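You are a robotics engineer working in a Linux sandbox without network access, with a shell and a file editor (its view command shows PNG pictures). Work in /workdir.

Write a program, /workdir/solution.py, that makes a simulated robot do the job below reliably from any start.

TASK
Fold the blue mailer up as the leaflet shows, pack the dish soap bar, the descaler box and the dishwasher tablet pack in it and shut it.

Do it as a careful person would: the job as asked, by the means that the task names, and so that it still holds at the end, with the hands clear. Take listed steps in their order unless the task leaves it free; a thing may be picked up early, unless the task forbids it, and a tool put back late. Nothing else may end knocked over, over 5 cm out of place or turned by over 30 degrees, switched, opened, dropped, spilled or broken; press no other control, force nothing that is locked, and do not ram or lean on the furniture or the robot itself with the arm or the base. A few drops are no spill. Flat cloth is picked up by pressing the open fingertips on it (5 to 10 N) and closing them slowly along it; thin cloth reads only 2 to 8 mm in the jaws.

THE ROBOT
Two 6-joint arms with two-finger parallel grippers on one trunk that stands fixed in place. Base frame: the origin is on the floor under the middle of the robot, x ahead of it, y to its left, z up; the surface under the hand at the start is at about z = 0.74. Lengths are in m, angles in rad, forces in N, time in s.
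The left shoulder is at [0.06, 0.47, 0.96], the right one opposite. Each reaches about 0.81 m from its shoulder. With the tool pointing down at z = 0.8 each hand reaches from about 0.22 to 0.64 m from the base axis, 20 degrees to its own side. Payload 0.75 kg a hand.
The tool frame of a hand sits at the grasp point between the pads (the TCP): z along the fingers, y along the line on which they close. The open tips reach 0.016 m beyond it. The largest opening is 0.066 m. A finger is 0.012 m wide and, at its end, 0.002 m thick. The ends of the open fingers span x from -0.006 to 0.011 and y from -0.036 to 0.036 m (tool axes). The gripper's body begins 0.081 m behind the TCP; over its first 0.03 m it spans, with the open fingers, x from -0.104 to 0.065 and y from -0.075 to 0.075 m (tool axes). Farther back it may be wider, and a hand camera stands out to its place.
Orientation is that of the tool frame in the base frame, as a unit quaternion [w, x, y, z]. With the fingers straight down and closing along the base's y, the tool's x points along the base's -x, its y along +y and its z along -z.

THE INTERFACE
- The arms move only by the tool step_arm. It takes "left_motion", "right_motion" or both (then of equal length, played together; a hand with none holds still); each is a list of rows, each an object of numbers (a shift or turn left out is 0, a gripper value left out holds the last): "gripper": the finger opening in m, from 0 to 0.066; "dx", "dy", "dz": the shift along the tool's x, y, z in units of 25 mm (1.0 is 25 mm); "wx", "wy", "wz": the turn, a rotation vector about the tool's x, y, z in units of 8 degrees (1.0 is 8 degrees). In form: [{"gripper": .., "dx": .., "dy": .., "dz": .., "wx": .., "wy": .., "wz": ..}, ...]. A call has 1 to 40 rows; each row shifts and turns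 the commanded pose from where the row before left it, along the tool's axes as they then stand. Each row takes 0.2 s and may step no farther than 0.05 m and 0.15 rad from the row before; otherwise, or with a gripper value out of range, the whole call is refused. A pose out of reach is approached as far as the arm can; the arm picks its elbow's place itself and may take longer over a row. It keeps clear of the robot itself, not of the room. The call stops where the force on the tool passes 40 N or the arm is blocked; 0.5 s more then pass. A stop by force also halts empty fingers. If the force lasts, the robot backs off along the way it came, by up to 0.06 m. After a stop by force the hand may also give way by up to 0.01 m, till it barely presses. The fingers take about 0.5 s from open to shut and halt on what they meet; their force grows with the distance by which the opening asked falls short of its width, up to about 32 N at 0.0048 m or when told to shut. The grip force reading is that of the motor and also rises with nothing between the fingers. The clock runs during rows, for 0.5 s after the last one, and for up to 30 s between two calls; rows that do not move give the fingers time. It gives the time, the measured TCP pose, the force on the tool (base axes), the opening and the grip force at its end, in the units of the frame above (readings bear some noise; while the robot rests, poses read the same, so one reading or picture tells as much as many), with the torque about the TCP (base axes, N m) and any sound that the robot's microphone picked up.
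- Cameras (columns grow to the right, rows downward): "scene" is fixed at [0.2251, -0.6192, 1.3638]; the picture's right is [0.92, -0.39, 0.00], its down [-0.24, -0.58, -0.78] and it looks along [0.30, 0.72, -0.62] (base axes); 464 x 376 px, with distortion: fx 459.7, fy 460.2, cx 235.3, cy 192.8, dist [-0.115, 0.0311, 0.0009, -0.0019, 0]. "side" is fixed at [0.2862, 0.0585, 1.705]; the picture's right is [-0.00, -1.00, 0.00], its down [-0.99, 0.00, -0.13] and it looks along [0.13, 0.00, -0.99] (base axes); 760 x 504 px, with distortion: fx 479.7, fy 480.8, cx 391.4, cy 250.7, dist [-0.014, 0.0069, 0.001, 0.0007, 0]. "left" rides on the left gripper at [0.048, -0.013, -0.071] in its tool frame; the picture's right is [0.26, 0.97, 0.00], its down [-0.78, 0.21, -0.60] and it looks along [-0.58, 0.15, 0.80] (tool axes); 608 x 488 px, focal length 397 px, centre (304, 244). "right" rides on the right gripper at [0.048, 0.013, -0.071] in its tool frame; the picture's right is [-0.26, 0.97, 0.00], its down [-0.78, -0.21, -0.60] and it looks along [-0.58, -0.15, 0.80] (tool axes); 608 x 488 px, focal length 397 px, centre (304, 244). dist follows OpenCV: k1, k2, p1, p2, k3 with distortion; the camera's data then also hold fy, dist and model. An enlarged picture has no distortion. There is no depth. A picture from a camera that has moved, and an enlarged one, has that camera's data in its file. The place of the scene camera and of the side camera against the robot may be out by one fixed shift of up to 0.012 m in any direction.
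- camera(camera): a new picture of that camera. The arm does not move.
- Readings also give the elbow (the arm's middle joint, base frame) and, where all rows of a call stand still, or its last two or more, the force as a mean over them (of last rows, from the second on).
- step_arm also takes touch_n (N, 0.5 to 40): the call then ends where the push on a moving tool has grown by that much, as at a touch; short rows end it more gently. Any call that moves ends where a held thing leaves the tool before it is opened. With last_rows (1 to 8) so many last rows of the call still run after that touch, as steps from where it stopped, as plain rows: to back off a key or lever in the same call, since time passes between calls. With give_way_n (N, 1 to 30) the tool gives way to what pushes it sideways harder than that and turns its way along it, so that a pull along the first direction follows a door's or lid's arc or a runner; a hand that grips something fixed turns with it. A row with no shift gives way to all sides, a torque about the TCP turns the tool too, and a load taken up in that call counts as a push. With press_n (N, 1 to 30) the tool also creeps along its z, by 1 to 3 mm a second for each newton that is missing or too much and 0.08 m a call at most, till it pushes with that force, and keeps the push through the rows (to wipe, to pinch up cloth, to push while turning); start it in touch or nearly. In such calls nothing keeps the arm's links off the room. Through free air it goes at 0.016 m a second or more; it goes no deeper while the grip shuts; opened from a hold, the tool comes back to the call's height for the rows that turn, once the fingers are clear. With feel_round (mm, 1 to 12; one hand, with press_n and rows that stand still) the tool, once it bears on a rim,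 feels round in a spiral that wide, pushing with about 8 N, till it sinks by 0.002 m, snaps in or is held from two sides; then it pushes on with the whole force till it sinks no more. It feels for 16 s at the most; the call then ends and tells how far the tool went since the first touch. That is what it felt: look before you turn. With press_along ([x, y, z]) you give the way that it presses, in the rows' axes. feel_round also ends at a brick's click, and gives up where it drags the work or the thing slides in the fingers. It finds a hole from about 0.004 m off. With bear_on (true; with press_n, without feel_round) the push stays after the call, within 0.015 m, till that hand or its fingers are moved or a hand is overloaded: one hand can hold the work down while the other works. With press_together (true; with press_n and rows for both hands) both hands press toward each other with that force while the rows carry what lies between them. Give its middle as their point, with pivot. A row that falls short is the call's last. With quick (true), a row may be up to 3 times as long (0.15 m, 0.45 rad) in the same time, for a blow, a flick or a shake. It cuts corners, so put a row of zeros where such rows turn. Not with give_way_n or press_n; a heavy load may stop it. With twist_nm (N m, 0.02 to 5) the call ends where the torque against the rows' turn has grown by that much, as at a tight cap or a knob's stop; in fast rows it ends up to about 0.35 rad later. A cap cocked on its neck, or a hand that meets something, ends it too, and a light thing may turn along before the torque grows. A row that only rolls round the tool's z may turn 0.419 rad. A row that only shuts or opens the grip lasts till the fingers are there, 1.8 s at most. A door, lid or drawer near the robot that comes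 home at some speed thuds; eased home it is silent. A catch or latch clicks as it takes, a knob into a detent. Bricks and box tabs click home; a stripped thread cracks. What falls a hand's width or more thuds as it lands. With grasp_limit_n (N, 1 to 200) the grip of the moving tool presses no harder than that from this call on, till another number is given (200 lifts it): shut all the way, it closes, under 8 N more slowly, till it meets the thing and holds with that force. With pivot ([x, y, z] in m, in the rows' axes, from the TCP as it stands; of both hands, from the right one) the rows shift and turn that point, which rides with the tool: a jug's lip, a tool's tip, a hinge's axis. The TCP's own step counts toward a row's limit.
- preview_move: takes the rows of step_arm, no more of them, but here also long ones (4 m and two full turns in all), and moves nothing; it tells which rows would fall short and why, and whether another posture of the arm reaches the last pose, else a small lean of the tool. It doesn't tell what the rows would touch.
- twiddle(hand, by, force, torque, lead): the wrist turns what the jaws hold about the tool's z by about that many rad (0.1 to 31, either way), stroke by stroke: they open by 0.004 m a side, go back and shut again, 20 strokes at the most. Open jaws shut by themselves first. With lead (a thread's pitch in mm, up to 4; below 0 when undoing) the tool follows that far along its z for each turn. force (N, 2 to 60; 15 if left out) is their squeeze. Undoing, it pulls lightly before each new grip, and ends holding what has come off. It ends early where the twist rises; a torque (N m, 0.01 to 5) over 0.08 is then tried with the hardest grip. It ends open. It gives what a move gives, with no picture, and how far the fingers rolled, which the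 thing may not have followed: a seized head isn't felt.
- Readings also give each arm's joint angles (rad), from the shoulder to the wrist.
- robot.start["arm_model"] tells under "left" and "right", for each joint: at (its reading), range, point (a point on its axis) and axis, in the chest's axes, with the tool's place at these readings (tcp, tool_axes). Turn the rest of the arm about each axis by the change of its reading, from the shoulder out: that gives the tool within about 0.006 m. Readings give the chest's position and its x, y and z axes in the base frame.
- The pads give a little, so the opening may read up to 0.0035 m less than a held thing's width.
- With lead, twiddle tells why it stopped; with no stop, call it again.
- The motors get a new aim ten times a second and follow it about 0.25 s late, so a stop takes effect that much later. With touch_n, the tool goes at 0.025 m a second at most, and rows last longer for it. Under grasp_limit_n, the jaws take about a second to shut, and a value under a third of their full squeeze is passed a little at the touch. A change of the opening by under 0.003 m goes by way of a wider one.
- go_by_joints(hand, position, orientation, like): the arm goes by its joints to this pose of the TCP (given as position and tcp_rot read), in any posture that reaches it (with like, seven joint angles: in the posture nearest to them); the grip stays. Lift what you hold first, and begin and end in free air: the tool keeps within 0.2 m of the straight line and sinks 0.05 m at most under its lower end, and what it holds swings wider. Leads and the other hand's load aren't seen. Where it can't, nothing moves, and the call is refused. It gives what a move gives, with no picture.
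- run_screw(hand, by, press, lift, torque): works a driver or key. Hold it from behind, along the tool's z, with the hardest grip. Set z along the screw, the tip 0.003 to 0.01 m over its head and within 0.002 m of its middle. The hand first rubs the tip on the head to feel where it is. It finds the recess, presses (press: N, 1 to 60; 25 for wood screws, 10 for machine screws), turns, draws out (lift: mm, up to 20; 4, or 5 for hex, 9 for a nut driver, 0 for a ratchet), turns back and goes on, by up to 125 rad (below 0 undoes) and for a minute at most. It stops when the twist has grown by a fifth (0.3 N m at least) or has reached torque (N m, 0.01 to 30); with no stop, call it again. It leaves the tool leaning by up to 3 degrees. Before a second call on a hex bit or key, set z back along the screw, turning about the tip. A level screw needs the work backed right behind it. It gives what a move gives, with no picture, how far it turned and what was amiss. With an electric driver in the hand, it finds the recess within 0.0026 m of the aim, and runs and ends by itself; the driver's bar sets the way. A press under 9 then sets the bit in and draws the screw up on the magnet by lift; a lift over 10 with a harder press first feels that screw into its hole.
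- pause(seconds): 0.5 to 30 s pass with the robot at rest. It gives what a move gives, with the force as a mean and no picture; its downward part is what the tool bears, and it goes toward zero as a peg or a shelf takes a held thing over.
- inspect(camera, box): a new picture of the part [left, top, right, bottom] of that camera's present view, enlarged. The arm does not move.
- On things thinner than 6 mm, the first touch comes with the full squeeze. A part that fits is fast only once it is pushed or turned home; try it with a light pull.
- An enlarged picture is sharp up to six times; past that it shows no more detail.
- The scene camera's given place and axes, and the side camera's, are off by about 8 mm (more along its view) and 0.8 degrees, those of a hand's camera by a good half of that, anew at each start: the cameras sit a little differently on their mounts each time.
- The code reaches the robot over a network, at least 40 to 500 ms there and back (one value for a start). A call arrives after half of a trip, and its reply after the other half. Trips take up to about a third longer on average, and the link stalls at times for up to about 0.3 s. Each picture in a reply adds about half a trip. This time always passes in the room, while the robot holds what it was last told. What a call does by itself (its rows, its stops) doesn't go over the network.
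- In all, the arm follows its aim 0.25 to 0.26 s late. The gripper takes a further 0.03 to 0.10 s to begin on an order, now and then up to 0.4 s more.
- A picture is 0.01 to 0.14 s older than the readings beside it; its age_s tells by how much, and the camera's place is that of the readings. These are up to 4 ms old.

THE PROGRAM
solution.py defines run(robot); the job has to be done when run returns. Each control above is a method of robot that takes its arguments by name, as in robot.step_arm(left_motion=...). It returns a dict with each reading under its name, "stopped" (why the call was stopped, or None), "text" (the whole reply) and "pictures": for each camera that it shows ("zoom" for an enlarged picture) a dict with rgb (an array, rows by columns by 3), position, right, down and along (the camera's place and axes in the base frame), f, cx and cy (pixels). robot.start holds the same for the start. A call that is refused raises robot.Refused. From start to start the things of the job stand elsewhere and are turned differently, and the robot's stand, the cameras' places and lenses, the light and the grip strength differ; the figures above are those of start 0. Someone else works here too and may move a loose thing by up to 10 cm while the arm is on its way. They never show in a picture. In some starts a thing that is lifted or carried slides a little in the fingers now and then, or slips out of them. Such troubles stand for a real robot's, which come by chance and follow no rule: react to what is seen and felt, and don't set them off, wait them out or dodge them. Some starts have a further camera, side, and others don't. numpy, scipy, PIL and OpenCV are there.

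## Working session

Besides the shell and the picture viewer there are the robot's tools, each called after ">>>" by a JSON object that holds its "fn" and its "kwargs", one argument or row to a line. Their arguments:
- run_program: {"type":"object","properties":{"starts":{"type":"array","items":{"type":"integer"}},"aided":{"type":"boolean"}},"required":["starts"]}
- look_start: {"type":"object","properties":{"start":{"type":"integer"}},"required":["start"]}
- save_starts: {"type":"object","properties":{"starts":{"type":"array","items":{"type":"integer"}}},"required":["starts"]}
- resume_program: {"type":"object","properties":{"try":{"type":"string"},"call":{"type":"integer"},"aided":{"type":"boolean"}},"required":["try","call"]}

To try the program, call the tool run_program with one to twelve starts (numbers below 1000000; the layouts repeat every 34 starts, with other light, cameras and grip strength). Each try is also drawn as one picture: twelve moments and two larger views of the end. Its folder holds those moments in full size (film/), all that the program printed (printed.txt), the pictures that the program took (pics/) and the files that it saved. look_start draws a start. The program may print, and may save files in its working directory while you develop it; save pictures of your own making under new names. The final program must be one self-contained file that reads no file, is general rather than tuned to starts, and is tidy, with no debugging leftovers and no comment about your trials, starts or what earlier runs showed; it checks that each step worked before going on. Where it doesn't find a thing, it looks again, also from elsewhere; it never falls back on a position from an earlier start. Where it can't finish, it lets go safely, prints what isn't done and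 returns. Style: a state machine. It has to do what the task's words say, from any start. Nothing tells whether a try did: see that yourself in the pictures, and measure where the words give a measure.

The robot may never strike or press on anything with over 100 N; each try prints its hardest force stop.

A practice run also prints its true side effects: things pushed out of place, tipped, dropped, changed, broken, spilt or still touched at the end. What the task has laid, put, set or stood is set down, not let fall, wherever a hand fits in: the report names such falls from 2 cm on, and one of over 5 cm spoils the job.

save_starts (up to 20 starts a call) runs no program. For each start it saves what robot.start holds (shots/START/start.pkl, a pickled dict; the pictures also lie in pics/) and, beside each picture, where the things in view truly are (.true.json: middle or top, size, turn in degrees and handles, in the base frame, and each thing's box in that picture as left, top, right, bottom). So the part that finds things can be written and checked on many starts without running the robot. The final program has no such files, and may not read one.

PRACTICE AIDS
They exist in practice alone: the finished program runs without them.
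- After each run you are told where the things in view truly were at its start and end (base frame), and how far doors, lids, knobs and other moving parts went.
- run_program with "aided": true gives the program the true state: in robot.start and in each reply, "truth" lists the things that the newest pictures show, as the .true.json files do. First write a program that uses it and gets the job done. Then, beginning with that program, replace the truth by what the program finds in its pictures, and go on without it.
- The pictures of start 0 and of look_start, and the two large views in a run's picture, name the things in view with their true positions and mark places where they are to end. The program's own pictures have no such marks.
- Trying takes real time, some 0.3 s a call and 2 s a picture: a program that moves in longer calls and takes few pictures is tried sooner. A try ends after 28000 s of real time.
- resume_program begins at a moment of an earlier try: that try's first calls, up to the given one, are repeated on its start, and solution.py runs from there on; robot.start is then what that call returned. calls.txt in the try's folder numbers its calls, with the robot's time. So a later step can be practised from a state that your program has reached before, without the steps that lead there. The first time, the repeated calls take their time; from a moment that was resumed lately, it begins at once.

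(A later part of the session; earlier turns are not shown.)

```bash
cd /workdir; cat dev/x.py
```

```text
np.set_printoptions(precision=1,suppress=True,linewidth=200)
class X(Body):
    dyl=0
    def __init__(s,robot):
        super().__init__(robot)
        s.arm["left"].off=np.radians([-1.0,-0.1,0.1,2.0,0.4,-2.6]); s.arm["right"].off=np.radians([-0.2,0.2,-0.4,0.2,0.7,-4.2])
        s.W=pose(rotv([0,0,YAW22]),[*C22,0.74]); s.cams=pickle.loads(CAMS)
    def tip(s,h,dy=0): return apply(inv(s.W)@s.arm[h].T,TIP+[0,dy/1000,0])*1000
    def snap(s,label,P=(0,0,30),half=130,cam="side",dy=0):
        c=s.cams[cam]; box=boxof(c,apply(s.W,np.array(P)/1000),half/1000); s.pic(cam,box,label); s.say(label,s.log[-1]["truth"],dy)
    def say(s,label,truth=None,dy=0):
        o=[]
        for t in truth or []:
            n=t["name"][12:]
            if t["name"]=="blue mailer": o.insert(0,"M%s y%d t%d"%(np.round(apply(inv(s.W),t["centre"])*1000).astype(int),t["yaw"]+90,t["tilt"]))
            elif "now" in t and abs(t["now"])>=1.5: o.append(n.replace("left ","L").replace("right ","R").replace(" wall","").replace("wall ","").replace("lid wing","wing")+"=%.0f"%t["now"])
        f=lambda v:" ".join("%.0f"%u for u in v)
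        print(label,"L",f(s.tip("left",s.dyl)),"/",f(s.arm["left"].force),"R",f(s.tip("right",dy)),"/",f(s.arm["right"].force),"|"," ".join(sorted(o)))
    def mv(s,step=0.02,grip={},load={},opts={},**p): s.move({h:[s.W@T for T in (v if isinstance(v,list) else [v])] for h,v in p.items()},step,grip=grip,load=load,**opts)
    def sw(s,grip={},**p): s.swing({h:s.W@T for h,T in p.items()},grip=grip)
def grab(b,T,f=8,g=None):
    """put hands down (tool poses by height) and press"""
    b.sw(grip={h:0 if g is None else g for h in T},**{h:t(50) for h,t in T.items()}); b.learn(*T)
    b.mv(**{h:t(9) for h,t in T.items()}); b.settle(*T,n=1); b.mv(step=0.003,**{h:t(2.8) for h,t in T.items()})
    b.mv(load={h:[0,0,-f] for h in T},**{h:t(2.8) for h,t in T.items()})
def release(b,*hands,up=50):
    b.move({h:b.arm[h].aim for h in hands},load={h:[0,0,0] for h in hands}); b.move({h:pose(np.eye(3),[0,0,up/1000])@b.arm[h].aim for h in hands})
DRY=False
def rehome(b):
    if DRY and b.W[0,3]<0.33: b.W=pose(np.eye(3),[0.365,0.025,0.74])
    b.pic("side",boxof(b.cams["side"],b.W[:3,3],0.15),"rehome"); t=[t for t in b.log.pop()["truth"] or [] if t["name"]=="blue mailer"]
    if t: b.W=pose(rotv([0,0,np.radians(t[0]["yaw"]+90)]),[*t[0]["centre"][:2],0.74]); print("home",t[0]["centre"],t[0]["yaw"])
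def lean(k,t): return [0,-k*sd(t),-cd(t)]
def run(robot):
    b=X(robot)
    try: go(b)
    finally: b.save()
class Count:
    def __init__(s,robot,n): s._r=robot; s.n=n; s.start=robot.start; s.Refused=robot.Refused
    def __getattr__(s,k):
        f=getattr(s._r,k)
        def g(*a,**kw): s.n+=1; return f(*a,**kw)
        return g
def freeze(b):
    d={k:v for k,v in b.__dict__.items() if k not in("robot","log","r","arm","cams")}
    return pickle.dumps((b.robot.n,d,{h:{k:v for k,v in a.__dict__.items() if k!="kin"} for h,a in b.arm.items()}))
def run(robot):
    robot=Count(robot,0); st=robot.start
    if STATE: robot.start={**pickle.loads(START0),**{k:v for k,v in st.items() if k!="arm_model"}}
    b=X(robot); marks={}
    if STATE:
        robot.n,d,arms=pickle.loads(STATE); b.__dict__.update(d)
        for h in HANDS: b.arm[h].__dict__.update(arms[h])
    try:
        for f in STEPS[FIRST:]:
            marks[f.__name__]=freeze(b); f(b)
        marks["end"]=freeze(b)
    except RuntimeError as e: print("ERR",e)
    finally:
        b.save(); pickle.dump(marks,open("marks.pkl","wb")); print("marks",{k:pickle.loads(v)[0] for k,v in marks.items()})
HAND={1:"left",-1:"right"}
def side(k,x,u,z,e,g=66,az=0,roll=0,flip=1):
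    """hand of side k, pointing inward at elevation e; the lower fingertip at (x,k*u,z)"""
    d=[sd(az)*cd(e),-k*cd(az)*cd(e),-sd(e)]; R=frame(d,[-flip,0,0])@rotv([0,0,np.radians(k*roll)])
    return tool([x,k*u,z],d,R[:,0],k*flip*g/2)
def span(k,x,u,z,t): return tool([x,k*u,z+5*sd(t)],lean(k,t),[0,k,0])
def go1(b,k,path,load=None,g=None,step=0.02,**kw):
    h=HAND[k]; b.mv(step=step,grip={} if g is None else {h:tuple(v/1000 for v in g) if isinstance(g,tuple) else g/1000},load={} if load is None else {h:load},opts=kw,**{h:path})
def sw1(b,k,T,g=None): h=HAND[k]; b.sw(grip={} if g is None else {h:g/1000},**{h:T}); b.learn(h)
def hold2(b,k,x,u,t,f): grab(b,{HAND[k]:lambda z:span(k,x,u,z,t)},f,0.066)
def look(b,label,k=-1,P=(0,0,40),half=170,g=66,cam="side"):
    b.dyl=g/2 if k==1 else 0; b.snap(label,P,half,cam,dy=-g/2 if k==-1 else 0)
def truth_of(b,name,P):
    b.pic("side",boxof(b.cams["side"],P,0.12)); t=[t for t in b.log.pop()["truth"] or [] if t["name"]==name]
    return t[0] if t else dict(centre=P,yaw=0)
def carry(b,k,name,P,to,yaw):
    t=truth_of(b,name,P); h=HAND[k]; a=t["yaw"]%180+90
    def at(p,a,z): return pose(frame([0,0,-1],[cd(a),sd(a),0]),[p[0],p[1],0.74+z/1000])
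    a=(a+90-180+k*-40+90)%180-90+180+k*40
    b.swing({h:at(t["centre"],a,80)},grip={h:0.066}); b.learn(h); b.move({h:at(t["centre"],a,19)}); b.move({h:b.arm[h].aim},grip={h:0.0})
    b.move({h:[at(t["centre"],a,70),at(to,yaw,70),at(to,yaw,20)]}); b.move({h:b.arm[h].aim},grip={h:0.066}); b.move({h:at(to,yaw,90)})
def pry(b,k,x,hinge,r,peak=38,e=33,N=7,name=""):
    h=HAND[k]; u=hinge+r; tip=lambda:b.tip(h,k*33)*[1,k,1]; go1(b,k,side(k,x,u+8,8,e)); b.settle(h)
    for attempt in range(4):
        go1(b,k,[side(k,x,u+6,4,e),side(k,x,u+4,1,e)],step=0.003); go1(b,k,side(k,x,u+4,1,e),load=[0,0,-3]); p0=tip(); go1(b,k,[side(k,x,u,1,e)]*2,load=[0,-k*N,-3])
        p=tip(); f=b.arm[h].force; at=lambda a:side(k,x,p[1]-r+r*cd(a),0.8+r*sd(a),e)
        go1(b,k,[at(peak*i/5) for i in (1,2,3,4,5)],load=[0,-k*N*0.6*cd(peak),-N*0.6*sd(peak)+1]); p1=tip(); f1=b.arm[h].force; look(b,"pried",k)
        go1(b,k,[side(k,x,u+5,r*sd(peak)*0.8,e),side(k,x,u+12,10,e),side(k,x,u+9,5,e)],load=[0,0,0]); b.pic(h,label="before")
        go1(b,k,side(k,x,u-12,5,e),step=0.005); p2=tip(); print("  down",p0,"push",p,f,"top",p1,f1,"probe",p2,b.arm[h].force); b.pic(h,label="probe")
        if DRY or angle(b,name)>8: return
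        go1(b,k,side(k,x,u+8,8,e))
    raise RuntimeError("no lift")
def holdB(x,t): return lambda z:tool([x,0,z+5*sd(t)],[sd(t),0,-cd(t)],[1,0,0])
def ready(b):
    for k in (1,-1): h=HAND[k]; b.anchor(h,best_joints(b.arm[h],b.W@span(k,0,130,120,20)))
def drag(b):
    at=lambda dx:{HAND[k]:(lambda z,k=k:span(k,dx,130,z,20)) for k in (1,-1)}
    grab(b,at(0),6,0.066); b.mv(step=0.015,**{h:t(2.8) for h,t in at(60).items()}); release(b,*HANDS,up=80); b.mv(**{h:pose(np.eye(3),[0,0.08*k,0.1])@at(60)[h](50) for k,h in HAND.items()}); rehome(b)
def park(b):
    carry(b,-1,"dishwasher tablet pack",[0.476,-0.189,0.748],[0.26,-0.30],180)
def wedge(b,k,s,r,hinge,end,peak,f,e=33,N=5):
    h=HAND[k]; at=lambda a,u:side(k,s*(45.5+r*cd(a)+4*sd(a)),u,0.5+r*sd(a),e); tip=lambda:b.tip(h,k*33)*[1,k,1]
    go1(b,k,[at(4,end-20),at(3,hinge+6)],step=0.007,load=[0,-k*2,0])
    go1(b,k,[at(2,hinge),at(2,hinge-4),at(2,hinge-5)],load=[0,-k*N,0]); look(b,"wedged",k)
    go1(b,k,[at(4,hinge-5),at(6,hinge-6)],load=[0,-k*3,f])
    go1(b,k,[at(a,hinge-6) for a in np.arange(10,peak+1,10)],load=[-s*f*sd(peak),0,f*cd(peak)]); b.take(b.robot.pause(seconds=3)); look(b,"heaved",k)
    go1(b,k,[at(a,hinge-6) for a in np.arange(peak-10,peak/2-15,-10)],load=[0,0,0]); go1(b,k,at(peak/2-14,end+25)); look(b,"off",k)
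def hold3(b,k,T,f,g=66):
    h=HAND[k]; a=b.arm[h]
    if a.load[2]<-1: b.move({h:a.aim},load={h:[0,0,0]}); b.move({h:pose(np.eye(3),[0,0,0.012])@a.aim})
    up=pose(np.eye(3),[0,0,max(0,0.74+0.04-a.aim[2,3])])@a.aim; near=np.linalg.norm(a.aim[:3,3]-(b.W@T(0))[:3,3])<0.06
    if near: b.move({h:[up,b.W@T(25)]},grip={h:g/1000})
    else:
        b.move({h:pose(np.eye(3),[0,0,max(0,0.74+0.11-a.aim[2,3])])@a.aim}); sw1(b,k,T(95),g)
    go1(b,k,T(9)); b.settle(h,n=1); go1(b,k,T(2.8),step=0.003); go1(b,k,T(2.8),load=[0,0,-f])
def hB(k,x,u,t): return lambda z:tool([x,k*u,z+5*sd(t)],[sd(t),0,-cd(t)],[1,0,0])
def hC(k,x,u,t): return lambda z:span(k,x,u,z,t)
def stroke(b,k,s,R,a0,a1,f,e0,g=0,wait=4):
    def at(a,u=None):
        r=np.interp(a,[30,140],R); e=np.interp(a,[90,150],[e0,40 if g==0 else e0]); d=1+5*sd(a)
        return side(k,s*(45.5+r*cd(a)+d*sd(a)),np.interp(a,[40,100],[73,64]) if u is None else u,1.4+r*sd(a)-d*cd(a),e,g)
    go1(b,k,at(a0,150),g=g); go1(b,k,at(a0))
    go1(b,k,[at(a) for a in np.arange(a0+10,91,10)],load=[-s*f,0,0]); look(b,"mid",k,g=g)
    go1(b,k,[at(a) for a in np.linspace(100,a1,5)],load=[-s*f*sd(a1),0,f*cd(a1)]); b.take(b.robot.pause(seconds=wait)); look(b,"peak",k,g=g)
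    go1(b,k,[at(a) for a in np.arange(a1-10,a1*0.55-25,-10)],load=[0,0,0],step=0.03); go1(b,k,at(a1*0.55-20,150)); look(b,"off",k,g=g)
def push_front(b,k,a0,a1,t=8,wait=4):
    h=HAND[k]; r=53
    def at(a,up=0): d=2+4*sd(a); return tool([-(45.5+r*cd(a)+d*sd(a)),0,1.4+r*sd(a)-d*cd(a)+up],[sd(t),0,-cd(t)],[-1,0,0])
    b.move({h:pose(np.eye(3),[0,0,0.08])@b.arm[h].aim}); sw1(b,k,at(a0-25,70),66); go1(b,k,at(a0-25))
    go1(b,k,[at(a) for a in np.arange(a0-15,91,10)],load=[3,0,0]); look(b,"mid",k,g=0)
    go1(b,k,[at(a) for a in np.linspace(100,a1,5)],load=[3*sd(a1),0,3*cd(a1)-1]); b.take(b.robot.pause(seconds=wait)); look(b,"peak",k,g=0)
    go1(b,k,[at(a) for a in np.arange(a1-10,55,-10)],load=[0,0,0],step=0.03); go1(b,k,at(60,70)); look(b,"off",k,g=0)
def angle(b,name,P=(0,0,30)):
    for cam in ("side","scene"):
        b.pic(cam,boxof(b.cams[cam],apply(b.W,np.array(P)/1000),0.15)); T=b.log.pop()["truth"] or []
        t=[t["now"] for t in T if t["name"]=="blue mailer "+name]
        if t: return t[0]
def roll_back(b,k,a0,a1,r=172,wait=4):
    h=HAND[k]
    def at(a,u=52,be=0):
        rad=np.array([cd(a),0,sd(a)]); return tool(np.array([45.5,k*u,1.4])+r*rad,np.array([0,-k*cd(be),0])-sd(be)*rad,rad)
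    b.move({h:pose(np.eye(3),[0,k*0.03,0.09])@b.arm[h].aim}); sw1(b,k,at(a0+4,165),66); go1(b,k,at(a0+2)); go1(b,k,[at(a0+2)]*2,g=0); look(b,"gripped",k,g=0); print(b.arm[h].opening)
    go1(b,k,[at(a) for a in np.linspace(a0+6,90,10)],step=0.03); look(b,"mid",k,g=0)
    go1(b,k,[at(a) for a in np.linspace(96,a1,9)],step=0.03); b.take(b.robot.pause(seconds=wait)); look(b,"peak",k,g=0)
    go1(b,k,[at(a) for a in np.linspace(a1-6,84,10)],step=0.03); go1(b,k,[at(84)]*2,g=66); go1(b,k,at(84,165)); look(b,"off",k,g=0)
def shift(b,k,T,x,y,yaw,f):
    """with the hand holding lightly at T, drag the blank to a new pose and press"""
    h=HAND[k]; W=pose(rotv([0,0,np.radians(yaw)]),[x,y,0.74]); n=int(max(abs(np.degrees(logr(W[:3,:3].T@b.W[:3,:3])[2]))/3,np.linalg.norm(W[:3,3]-b.W[:3,3])/0.015))+1
    b.move({h:[blend(b.W,W,(i+1)/n)@T(2.8) for i in range(n)]}); b.W=W; go1(b,k,T(2.8),load=[0,0,-f])
def err(b,h): a=b.arm[h]; return (b.W[:3,:3].T@(apply(a.T,TIP)-apply(a.aim,TIP)))*1000

def up(b,k,z,dy=0): h=HAND[k]; b.move({h:pose(np.eye(3),[0,k*dy/1000,z/1000])@b.arm[h].aim})
def unload(b,k): h=HAND[k]; b.move({h:b.arm[h].aim},load={h:[0,0,0]})
def front_pinch(k,a,u=35,t=42,r=25,dz=0):
    w=np.array([-cd(a),0,sd(a)]); y=np.array([0,k,0.]); return tool(np.array([-45.55,0,1.4+dz])+r*w+u*y,-cd(t)*w-sd(t)*y,y)
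def ear_sweep(b,k,s,a,end=150,e=45,rw=22,rho=32,wait=3):
    w=np.array([s*cd(a),0,sd(a)]); n=np.array([-s*sd(a),0,cd(a)]); y=np.array([0,k,0.])
    def at(f,dz=0):
        p=np.array([s*45.55,k*79.9,1.4+dz])+rw*w+rho*(cd(f)*y+sd(f)*n)-4*(-sd(f)*y+cd(f)*n)
        return side(k,p[0],k*p[1],p[2],e,0,flip=-s)
    T=at(-25); sw1(b,k,pose(np.eye(3),[0,k*0.05,0.06])@T,0); go1(b,k,T)
    go1(b,k,[at(f) for f in np.linspace(-10,end,14)]); b.take(b.robot.pause(seconds=wait)); look(b,"ear peak",k,g=0)
    go1(b,k,[at(f) for f in np.linspace(end-15,60,7)]); go1(b,k,pose(np.eye(3),[0,k*0.06,0.03])@at(60)); look(b,"ear off",k,g=0)
def jaw(k,u,z,e,g,inner,x=0):
    """hand in the y-z plane, housing to the front; the inner or the outer fingertip at (u,z)"""
    return side(k,x,u,z,e,-g if inner else g,flip=-1)
arc=lambda a,r=116:(83.3+r*cd(a)+2*sd(a),1.4+r*sd(a)-2*cd(a))
over=lambda a,r=50:(81.5-r*sd(a)+2*cd(a),66+r*cd(a)+2*sd(a))
def flap1(b,k,x=0):
    go1(b,k,[jaw(k,*arc(a),33,66,0,x) for a in np.linspace(8,45,6)])
    go1(b,k,[jaw(k,*arc(a),33,66,0,x) for a in np.linspace(52,88,6)])
    go1(b,k,[jaw(k,*over(a),33,66,0,x) for a in np.linspace(10,70,5)])
    go1(b,k,[jaw(k,*over(a),33,66,0,x) for a in np.linspace(55,10,4)]+[jaw(k,*arc(a),33,66,0,x) for a in (80,70,60)]+[jaw(k,190,110,33,66,0,x)],step=0.03); look(b,"off",k)
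def inner(a,r):
    """point on the outer face of the inner wall, rolled over by a, r from its crease"""
    t=np.interp(a,[0,60,120,165,180],[0,48,88,84,72]); return 83.3-6.85*sd(t)-r*sd(a)+2*cd(a),64.4+6.85*cd(t)+r*cd(a)+2*sd(a)
def flap2(b,k,x=0):
    sw1(b,k,jaw(k,172,116,68,66,1,x),66)
    go1(b,k,[jaw(k,*arc(a,121),68,66,1,x) for a in np.linspace(55,88,5)]+[jaw(k,*inner(75*s,53),68+12*s,66,1,x) for s in np.linspace(0,1,7)[1:]])
    go1(b,k,[jaw(k,*inner(75+45*s,54),80+10*s,66,1,x) for s in np.linspace(0,1,7)[1:]]); look(b,"o120",k,g=-66)
def flap3(b,k,x=0):
    h=HAND[k]; P=[inner(a,54) for a in (120,126,132,138,144,150,156,162)]; G=np.linspace(66,30,8)
    go1(b,k,[jaw(k,*p,90,g,1,x) for p,g in zip(P[1:],G[1:])],g=(66,30)); look(b,"g30",k,g=-30)
    for attempt in range(3):
        go1(b,k,[jaw(k,75,12,90,10,1,x)]*2,g=0,load=[0,0,0],grasp_limit_n=200); look(b,"shut",k,g=-10); print(b.arm[h].opening,b.r["right_gripper_force"]); heard=b.r.get("heard")
        for z,f in ((10,8),(7,13)):
            if heard: break
            go1(b,k,[jaw(k,75,z,90,10,1,x)]*2,g=0,load=[0,0,-f],grasp_limit_n=10); heard=b.r.get("heard"); look(b,"push",k,g=-10)
        if heard: break
        go1(b,k,[jaw(k,73,12,90,16,1,x)]*2,g=16,load=[0,0,0])
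    b.move({h:b.arm[h].T},load={h:[0,0,-5]},grip={h:0.0},grasp_limit_n=200)
def turned(T,w,dy=0): R=rotv(np.radians(w)); p=apply(T,TIP+[0,dy/1000,0]); return pose(R,p-R@p)@T
def hD(k,x,u,tx,ty): return lambda z:tool([x,k*u,z+5*sd(ty)],[sd(tx),-k*sd(ty),-cd(tx)*cd(ty)],[0,k,0])
def heave_pose(k,s,a,u,r=50,e=33,roll=0): return turned(side(k,s*(45.5+r*cd(a)+4*sd(a)),u,0.5+r*sd(a),e),[0,-s*roll*a,0],k*33)
def ear_pose(k,s,a,f,e,rw,rho=32,az=0,flip=-1,off=4):
    w=np.array([s*cd(a),0,sd(a)]); n=np.array([-s*sd(a),0,cd(a)]); y=np.array([0,k,0.])
    p=np.array([s*45.55,k*79.9,1.4])+rw*w+rho*(cd(f)*y+sd(f)*n)-off*(-sd(f)*y+cd(f)*n)
    return side(k,p[0],k*p[1],p[2],e,0,az=az,flip=flip)
def jawflip(k,u,z,e,g,inner,x=0,flip=-1): return side(k,x,u,z,e,-g if inner else g,flip=flip)
def aimed(k,tip,e,az,flip,roll=0,dy=0):
    d=np.array([sd(az)*cd(e),-k*cd(az)*cd(e),-sd(e)]); R=frame(d,-flip*np.array([cd(az),k*sd(az),0]))@rotv([0,0,np.radians(k*roll)]); return tool(tip,d,R[:,0],dy)
def off(x=0,y=0,z=0): return pose(np.eye(3),np.array([x,y,z])/1000)
```

```bash
cd /workdir; cat dev/e25.py; cat dev/second.py; cat tools/mk.py tools/dry.py tools/ev.py
```

```text
exec_=0
def front1(b):
    sw1(b,-1,side(-1,-72,135,60,33),66); hold3(b,1,hC(1,6,5,28),19,52); rehome(b); pry(b,-1,-72,79.9,41,name="right front ear"); wedge(b,-1,-1,50,79.9,121,80,3)
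def back1(b):
    go1(b,-1,[side(-1,-90,160,40,33),side(-1,72,140,30,33)]); rehome(b); pry(b,-1,72,79.9,41,name="right back ear"); wedge(b,-1,1,50,79.9,121,62,3)
def behind(a,r=155,u=52,e=None):
    e=np.interp(a,[15,50,100,150],[35,18,18,28]) if e is None else e; d=np.interp(a,[20,90,150],[14,9,5])
    return side(-1,45.5+r*cd(a)+d*sd(a),u,1.4+r*sd(a)-d*cd(a),e,0)
def back2(b):
    hold3(b,1,hC(1,0,138,38),20); rehome(b)
    sw1(b,-1,behind(25,u=165),0); go1(b,-1,[behind(15,u=160),behind(15)])
    go1(b,-1,[behind(a) for a in (25,35,45,55,65,75,85,95,105,115,125,130)],step=0.03); look(b,"a130",g=0); rehome(b)
def press(b,s,at,name,end=157):
    n=lambda a,f:[0,0,-f]
    go1(b,-1,at(138),load=n(138,4)); go1(b,-1,[at(a) for a in np.linspace(141,end,6)],load=n(end,19)); b.take(b.robot.pause(seconds=1)); look(b,"press",g=0); print(angle(b,name))
    if not DRY and (angle(b,name) or 0)<end-3: go1(b,-1,at(end+2),load=n(end,23)); look(b,"press",g=0); print(angle(b,name))
    b.take(b.robot.pause(seconds=2)); print(angle(b,name))
def back3(b):
    at=lambda a:behind(a,53,35,np.interp(a,[134,155],[42,66]))
    go1(b,-1,[behind(130+4*s,155-102*s,52-17*s,24+18*s) for s in np.linspace(0,1,9)[1:]]); look(b,"slid",g=0); press(b,1,at,"back wall")
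    go1(b,-1,[at(145)],load=[0,0,0]); go1(b,-1,[at(a) for a in (135,120,110,100,90)]+[behind(80,56,40,42),behind(55,66,45,42),behind(55,66,160,42)],step=0.02); look(b,"off",g=0)
    b.ang={"back":90,"lid":3}; b.avoid=["lid","tuck","left wing","right wing"]
def front2(b):
    k=-1;h="right"; rehome(b)
    def at(a,up=0,r=54): d=2+4*sd(a); t=np.interp(a,[50,150],[2,24]); return tool([-(45.5+r*cd(a)+d*sd(a)),22,1.4+r*sd(a)-d*cd(a)+up],[sd(t),0,-cd(t)],[1,0,0])
    go1(b,-1,side(-1,-40,170,120,42,0)); sw1(b,k,at(25,90),0); go1(b,k,at(25))
    go1(b,k,[at(a) for a in np.arange(35,136,10)],load=[2,0,0]); look(b,"135",k,g=0); press(b,-1,at,"front wall",153)
    go1(b,k,at(143),load=[0,0,0]); go1(b,k,[at(a) for a in np.arange(135,65,-10)]+[at(65,70)],step=0.03); look(b,"off",k,g=0)
    unload(b,1); up(b,1,70)
def jaw(k,u,z,e,g,inner,x=0,lean=13):
    x=x-6; T=side(k,x,u,z,e,-g if inner else g,flip=-1); p=np.array([x,k*u,z])/1000; R=rotv(T[:3,1]*np.radians(lean)); return pose(R,p-R@p)@T
def tipped(k,a):
    R=rotv([np.radians(k*a),0,0]); p=np.array([0,-k*(0.217 if k<0 else 0.0847),0]); return pose(R,p-R@p)
def hp(k,r=None,u=None): return front_pinch(k,87,r=r or (32 if k>0 else 45),u=u or (42 if k>0 else 33),t=42)
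def carry_box(b,k):
    h=HAND[k]; W=pose(np.eye(3),[0.365,0.02,0.74]); D=inv(W)@b.W
    if np.linalg.norm(D[:2,3])<0.015 and abs(D[1,0])<0.06: return
    grip=inv(b.W)@b.arm[h].aim; lift=pose(np.eye(3),[0,0,0.004])
    b.move({h:lift@b.W@grip},load={h:[0,0,0]}); b.move({h:lift@W@grip},step=0.008); b.W=W; go1(b,k,grip,load=[0,0,-12]); rehome(b)
def pinch(b,k):
    h=HAND[k]; rehome(b); sw1(b,k,hp(k,105,95),50); go1(b,k,[hp(k,85,70),hp(k)]); b.settle(h,n=1); go1(b,k,[hp(k)]*2,g=0); go1(b,k,hp(k),load=[0,0,-12]); look(b,"pinched",g=0); rehome(b); carry_box(b,k)
def slant(k,tip,e,lean,flip,roll=0):
    d=cd(lean)*np.array([0,-k*cd(e),-sd(e)])+[sd(lean),0,0]; R=frame(d,[-flip,0,0])@rotv([0,0,np.radians(k*roll)]); return tool(tip,d,R[:,0])
def earpt(k,s,a,f,rw,rho=30,off=4):
    w=np.array([s*cd(a),0,sd(a)]); n=np.array([-s*sd(a),0,cd(a)]); y=np.array([0,k,0.])
    return np.array([s*45.55,k*79.9,1.4])+rw*w+rho*(cd(f)*y+sd(f)*n)-off*(-sd(f)*y+cd(f)*n)
def sweep(b,k,s,a,e,az,roll,f0=-45,end=142):
    at=lambda f:aimed(k,earpt(k,s,a,f,np.interp(f,[0,90],[11,28]) if s>0 else 24,32),np.interp(f,[0,90],[38,e]),np.interp(f,[-30,70],az),1,roll)
    if s<0: up(b,k,40); sw1(b,k,off(-10,k*90,100)@at(f0),0)
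    go1(b,k,[off(s*26,k*55,30)@at(f0),off(s*26,k*20)@at(f0),off(s*24)@at(f0),at(f0)]); look(b,"ear start",k,g=0)
    go1(b,k,[at(f) for f in np.linspace(f0+10,end,14)]); b.take(b.robot.pause(seconds=1)); look(b,"ear peak",k,g=0)
    go1(b,k,[at(f) for f in np.linspace(end-15,60,7)]+[off(0,k*60,30)@at(60)]); look(b,"ear off",k,g=0)
    if not DRY and (angle(b,HAND[k]+(" back ear" if s>0 else " front ear")) or 70)<50: raise RuntimeError("ear")
def ears(b,k): sweep(b,k,-1,87,35,(8,10),0); sweep(b,k,1,85,31,(-12,10),20)
def fork(b,k):
    h,o=HAND[k],HAND[-k]; A=12 if k<0 else 20; rehome(b); grip=inv(b.W)@b.arm[o].aim
    def under(a,tilt,out=0,dz=0): u,z=arc(a,np.interp(a,[15,55],[98,114])); p=apply(tipped(k,tilt),[0,k*(u+out)/1000,(z+dz)/1000])*1000; return jaw(k,k*p[1],p[2],33,66,0)
    up(b,k,50,30); sw1(b,k,under(0,A,75,25),66); go1(b,-k,[tipped(k,a)@grip for a in np.linspace(0,A,5)[1:]],load=[0,0,-1]); look(b,"tilted",g=0)
    go1(b,k,[under(0,A,58,-32),under(0,A,0,-32)]); look(b,"fork",k); S=np.linspace(0,1,9)[1:]
    b.mv(step=0.1,load={o:[0,0,-12]},**{o:[tipped(k,A*(1-s))@grip for s in S],h:[under(-16+71*s,A*(1-s)) for s in S]}); look(b,"down",k)
def roll1(b,k):
    x=0
    go1(b,k,[jaw(k,*arc(a),33,66,0,x) for a in np.linspace(60,88,5)]); look(b,"88",k)
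    go1(b,k,[jaw(k,*over(a),33,66,0,x) for a in np.linspace(10,70,5)]); look(b,"o70",k)
    go1(b,k,[jaw(k,*over(a),33,66,0,x) for a in np.linspace(55,10,4)]+[jaw(k,*arc(a),33,66,0,x) for a in (80,70,60)]+[jaw(k,190,110,33,66,0,x),jaw(k,200,130,33,66,0,x)],step=0.03); look(b,"off",k); rehome(b)
def roll2(b,k):
    flap2(b,k); flap3(b,k); go1(b,k,[jaw(k,75,20,90,10,1)]*2,g=45,load=[0,0,0]); go1(b,k,[jaw(k,78,100,90,10,1,-10),jaw(k,150,130,80,10,1,-25)]); look(b,"latched")
    go1(b,-k,[hp(-k)]*2,g=50,load=[0,0,0]); go1(b,-k,[hp(-k,85,70),hp(-k,120,130)]); look(b,"let go",g=0)
def pinchL(b):
    look(b,"begin"); b.ang={"back":88,"lid":3,"front":87}; b.avoid=["lid","tuck","left wing","right wing"]; go1(b,-1,pose(np.eye(3),[0,-0.15,0])@inv(b.W)@b.arm["right"].aim); pinch(b,1)
def earsR(b): ears(b,-1)
def forkR(b): fork(b,-1)
def roll1R(b):
    roll1(b,-1); at=lambda x,u:aimed(-1,[x,-u,160],25,0,-1,15,33)
    go1(b,-1,[at(0,140),at(105,135),at(105,52)],step=0.03); go1(b,-1,at(24,52),step=0.01); look(b,"nudge"); go1(b,-1,[at(75,52),at(75,140),jaw(-1,200,130,33,66,0)],step=0.03); look(b,"nudged")
def roll2R(b): roll2(b,-1)
def pinchR(b):
    b.ang.update({"right outer":90,"right top":90,"right inner":90}); b.avoid+=["right top"]; pinch(b,-1)
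def earsL(b): ears(b,1)
def forkL(b): fork(b,1)
def roll1L(b): roll1(b,1)
def roll2L(b): roll2(b,1); look(b,"end",cam="scene",half=150)
def begin(b): go1(b,1,inv(b.W)@b.arm['left'].aim,load=[0,0,-12]); carry_box(b,1)
STEPS=[front1,back1,back2,back3,front2,pinchL,begin,earsR,forkR,roll1R,roll2R,pinchR,earsL,forkL,roll1L,roll2L]

def onflap(o,t,i,r):
    a=o+t+i; return 83.3+63*cd(o)+6.85*cd(o+t)+r*cd(a)+2*sd(a),1.4+63*sd(o)+6.85*sd(o+t)+r*sd(a)-2*cd(a)
def flap2(b,k,x=0):
    sw1(b,k,jaw(k,175,105,68,66,1,x),66)
    go1(b,k,[jaw(k,*onflap(*c),e,66,1,x) for *c,e in ((36,25,5,46,68),(50,28,8,45,68),(65,32,11,44,68),(80,35,13,44,68),(93,36,13,44,68),(93,50,14,44,69),(92,64,14,44,71))]); look(b,"o78",k,g=-66)
    go1(b,k,[jaw(k,*onflap(*c),e,66,1,x) for *c,e in ((92,78,14,44,74),(91,92,14,46,78),(90,95,18,49,81),(90,95,25,53,84))]); look(b,"o120",k,g=-66)
def flap3(b,k,x=0):
    h=HAND[k]; P=[inner(a,54) for a in (120,126,132,138,144,150,156,162)]; G=np.linspace(66,30,8); E=np.linspace(84,90,8)
    go1(b,k,[jaw(k,*p,e,g,1,x) for p,g,e in zip(P[1:],G[1:],E[1:])],g=(66,30)); look(b,"g30",k,g=-30)
    for attempt in range(2):
        go1(b,k,[jaw(k,75,12,90,10,1,x)]*2,g=0,load=[0,0,0],grasp_limit_n=200); look(b,"shut",k,g=-10); print(b.arm[h].opening); heard=b.r.get("heard")
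        for z,f in ((10,8),(7,13)):
            if heard: break
            go1(b,k,[jaw(k,75,z,90,10,1,x)]*2,g=0,load=[0,0,-f],grasp_limit_n=10); heard=b.r.get("heard"); look(b,"push",k,g=-10)
        if heard or DRY: break
        go1(b,k,[jaw(k,73,12,90,16,1,x)]*2,g=16,load=[0,0,0])
    else: raise RuntimeError("no click")
    b.move({h:b.arm[h].T},load={h:[0,0,-5]},grip={h:0.0},grasp_limit_n=200)
def lidpt(bk,l,s,d=0):
    A=bk+l; return np.array([45.55+62.9*cd(bk)+s*cd(A)-d*sd(A),0,1.4+62.9*sd(bk)+s*sd(A)+d*cd(A)])
def drop(y,z,lean=14,back=0): return tool([4-back*sd(lean),y,z+5+back*cd(lean)],[sd(lean),0,-cd(lean)],[1,0,0])
def rim(k,z=0,t=42): return tool([-6,k*81,65.8+z+5*sd(t)],lean(k,t),[0,k,0])
def wingpose(k,f,rho=42):
    g=np.clip(cd(f)*1.5,-1,1)*np.clip(f/15,0,1); p=lidpt(84+6*g,1+4*g,50,rho*sd(f)-6*cd(f))+[0,k*(72.3+rho*cd(f)+3*sd(f)),0]
    return aimed(k,p,20,np.interp(f,[0,120],[-10,16]),-1,10)
def tuckpose(bk,l,t,u=53,r=15,be=15,sgn=-1):
    A=bk+l+t; rad=np.array([cd(A),0,sd(A)]); return tool(lidpt(bk,l,87.6)+r*rad+[0,-u,0],np.array([0,cd(be),0])+sd(be)*rad,sgn*rad)
def toppose(bk,l,dz=0,s=68,y=20): return tool(lidpt(bk,l,s,-2.5)+[0,y,dz],lean(1,30),[0,1,0])
"""mk.py dev/eN.py [run mark [first_step]]"""
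import sys,pickle,numpy as np,glob
TP=pickle.load(open('/workdir/tmp/true_pose.pkl','rb')); st=pickle.load(open('/workdir/shots/22/start.pkl','rb'))
cams={k:{**v,'rgb':np.zeros((v['rgb'].shape[0]//8,v['rgb'].shape[1]//8,0),'u1')} for k,v in st['pictures'].items()}
src=''.join(open(f'/workdir/dev/{f}.py').read() for f in ('base','kin','model','arm','x'))
src+=f"YAW22={TP[22][0]}; C22={[float(v) for v in TP[22][1]/1000]}; CAMS={pickle.dumps(cams)!r}\nSTART0={pickle.dumps({k:v for k,v in st.items() if k!='pictures'})!r}\n"+open(sys.argv[1]).read()
if len(sys.argv)>2:
    d=glob.glob(f'/workdir/runs/{int(sys.argv[2]):03d}*')[0]; s=pickle.load(open(d+'/marks.pkl','rb'))[sys.argv[3]]
    src+=f"STATE={s!r}\nFIRST=[f.__name__ for f in STEPS].index({sys.argv[-1]!r})\n"; print('resume',d.split('/')[-1],'call',pickle.loads(s)[0])
else: src+="STATE=None; FIRST=0\n"
open('/workdir/solution.py','w').write(src)
import sys,pickle,numpy as np,io,contextlib,os
os.chdir('/workdir/tmp')
exec(open('/workdir/solution.py').read()); exec(open('/workdir/dev/shape.py').read()); from scipy.spatial import cKDTree
TR={h:[] for h in HANDS}; ARMS={}; _o=Arm.order
def order(s,q): TR[s.hand].append(q); ARMS[s.hand]=s; return _o(s,q)
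Arm.order=order
exec(open('/workdir/tools/geo.py').read()); BB=[]; _i=X.__init__
def _init(s,r): _i(s,r); BB.append(s)
X.__init__=_init
class Mock:
    class Refused(Exception): pass
    def __init__(s,n):
        s.start=pickle.load(open(f'/workdir/shots/{n}/start.pkl','rb')); s.r=dict(s.start); s.K={h:Kin(s.start,h) for h in HANDS}
        s.T={h:read_pose(s.r,h) for h in HANDS}; s.t=0; s.n=0; s.last=None
    def step_arm(s,**kw):
        s.n+=1; s.t+=0.6+0.2*max(len(v) for k,v in kw.items() if k.endswith('motion'))
        tr={h:[s.T[h]] for h in HANDS}
        for h in HANDS:
            for row in kw.get(h+'_motion',[]):
                d=np.array([row.get(k,0) for k in ('dx','dy','dz')])*0.025; w=np.array([row.get(k,0) for k in ('wx','wy','wz')])*np.radians(8)
                assert np.linalg.norm(d)<=0.05 and np.linalg.norm(w)<=0.15,(s.n,h,d,w)
                q=TR[h].pop(0); s.T[h]=ARMS[h].at(q); T=s.K[h].fk(q)
                if abs(q[4])<0.2: print('  near singular',s.n,h,np.degrees(q).round(),file=sys.stderr)
                tr[h].append(s.T[h])
                if 'gripper' in row: s.r[h+'_opening']=row['gripper']
                x,y,z,w=Rot.from_matrix(T[:3,:3]).as_quat(); s.r[h+'_position']=T[:3,3].copy(); s.r[h+'_tcp_rot']=[w,x,y,z]; s.r[h+'_joint angles']=np.insert(q,2,0)
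        gap=9;plate=9;low=9
        for i in range(1,max(map(len,tr.values()))):
            P=[apply(tr[h][min(i,len(tr[h])-1)],hand_points(h,s.r[h+'_opening'])) for h in HANDS]; A=np.vstack(P)
            gap=min(gap,cKDTree(P[0]).query(P[1],distance_upper_bound=0.05)[0].min()); plate=min(plate,np.maximum(A[:,0]-0.175,A[:,2]-0.83).min()); low=min(low,A[:,2].min()-0.74)
        b=BB[0]; near={}
        if getattr(b,'avoid',None):
            for h in HANDS:
                for T in tr[h][1:]:
                    for n,g in panel_gap(apply(T,hand_points(h,s.r[h+'_opening'])),b.W@getattr(b,'extra',np.eye(4)),b.ang,b.avoid).items():
                        if g<9: near[h[0]+':'+n]=min(near.get(h[0]+':'+n,99),round(g))
        if near or gap<0.015 or plate<0.012 or low<-0.003:
            import traceback; print('  call',s.n,[f.name+':%d'%f.lineno for f in traceback.extract_stack()[2:4]],'gap %.0f plate %.0f low %.0f'%(gap*1e3,plate*1e3,low*1e3),near,file=sys.stderr)
        return dict(s.r)
    def go_by_joints(s,hand,position,orientation,like=None): return s.step_arm(**{hand+'_motion':[{}]})
    def pause(s,seconds): s.t+=seconds; return dict(s.r)
    def camera(s,camera): return {'pictures':s.start['pictures']}
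    def inspect(s,camera,box): return {'pictures':{'zoom':s.start['pictures'][camera]}}
m=Mock(int(sys.argv[1]) if len(sys.argv)>1 else 22); DRY=True
if globals().get('STATE'):
    for h,a in pickle.loads(STATE)[2].items():
        m.T[h]=m.K[h].fk(a['qd']+a['off']); T=m.K[h].fk(a['qd']); x,y,z,w=Rot.from_matrix(T[:3,:3]).as_quat()
        m.r.update({h+'_opening':a['opening'],h+'_position':T[:3,3],h+'_tcp_rot':[w,x,y,z],h+'_joint angles':np.insert(a['qd'],2,0)})
o=io.StringIO()
with contextlib.redirect_stdout(o): run(m)
print(*[l for l in o.getvalue().split('\n') if l.startswith('ERR')])
print('dry ok',m.n,'calls',round(m.t),'s')
exec(open('/workdir/tools/des.py').read())
s=open('/workdir/dev/x.py').read(); exec(s[s.index('HAND={1'):])
WS=[pose(rotv([0,0,np.radians(a)]),[x,y,0.74]) for x,y,a in ((0.38,-0.03,0),(0.37,-0.06,5),(0.39,0.02,-5))]
def ev(k,path,g,angs,names,label='',quiet=False,Ws=None):
    h=HAND[k]; a=ARM[h]; L=hand_points(h,g/1000); gaps={}; low=9; lo=np.full(6,9.); hi=-lo; plate=9; bad=0
    for i,T in enumerate(path):
        P=apply(T,L); low=min(low,P[L[:,2]<-0.03,2].min()); ang=angs(i) if callable(angs) else angs
        for n,v in panel_gap(P,MID,ang,names).items(): gaps[n]=min(gaps.get(n,99),round(v))
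    for W in Ws or WS:
        try: q=best_joints(a,W@path[0])
        except RuntimeError: bad+=1; continue
        for T in path:
            q,e=a.solve(W@T,q); bad+=e>1e-3; lo=np.minimum(lo,q); hi=np.maximum(hi,q); A=apply(W@T,L); plate=min(plate,np.maximum(A[:,0]-0.175,A[:,2]-0.83).min())
    m=min((lo-a.kin.range[:,0]).min(),(a.kin.range[:,1]-hi).min())
    if not quiet: print(label,h[0],'bad',bad,'margin %.0f'%np.degrees(m),'q3-6',[(int(np.degrees(x)),int(np.degrees(y))) for x,y in zip(lo[2:],hi[2:])],'low %.0f plate %.0f'%(low*1e3,plate*1e3),{n:v for n,v in gaps.items() if v<25})
    return bad,np.degrees(m),np.degrees(lo[4]),low*1e3,plate*1e3,gaps
def aimed(k,tip,e,az,flip,roll=0,dy=0):
    d=np.array([sd(az)*cd(e),-k*cd(az)*cd(e),-sd(e)]); R=frame(d,-flip*np.array([cd(az),k*sd(az),0]))@rotv([0,0,np.radians(k*roll)]); return tool(tip,d,R[:,0],dy)
```

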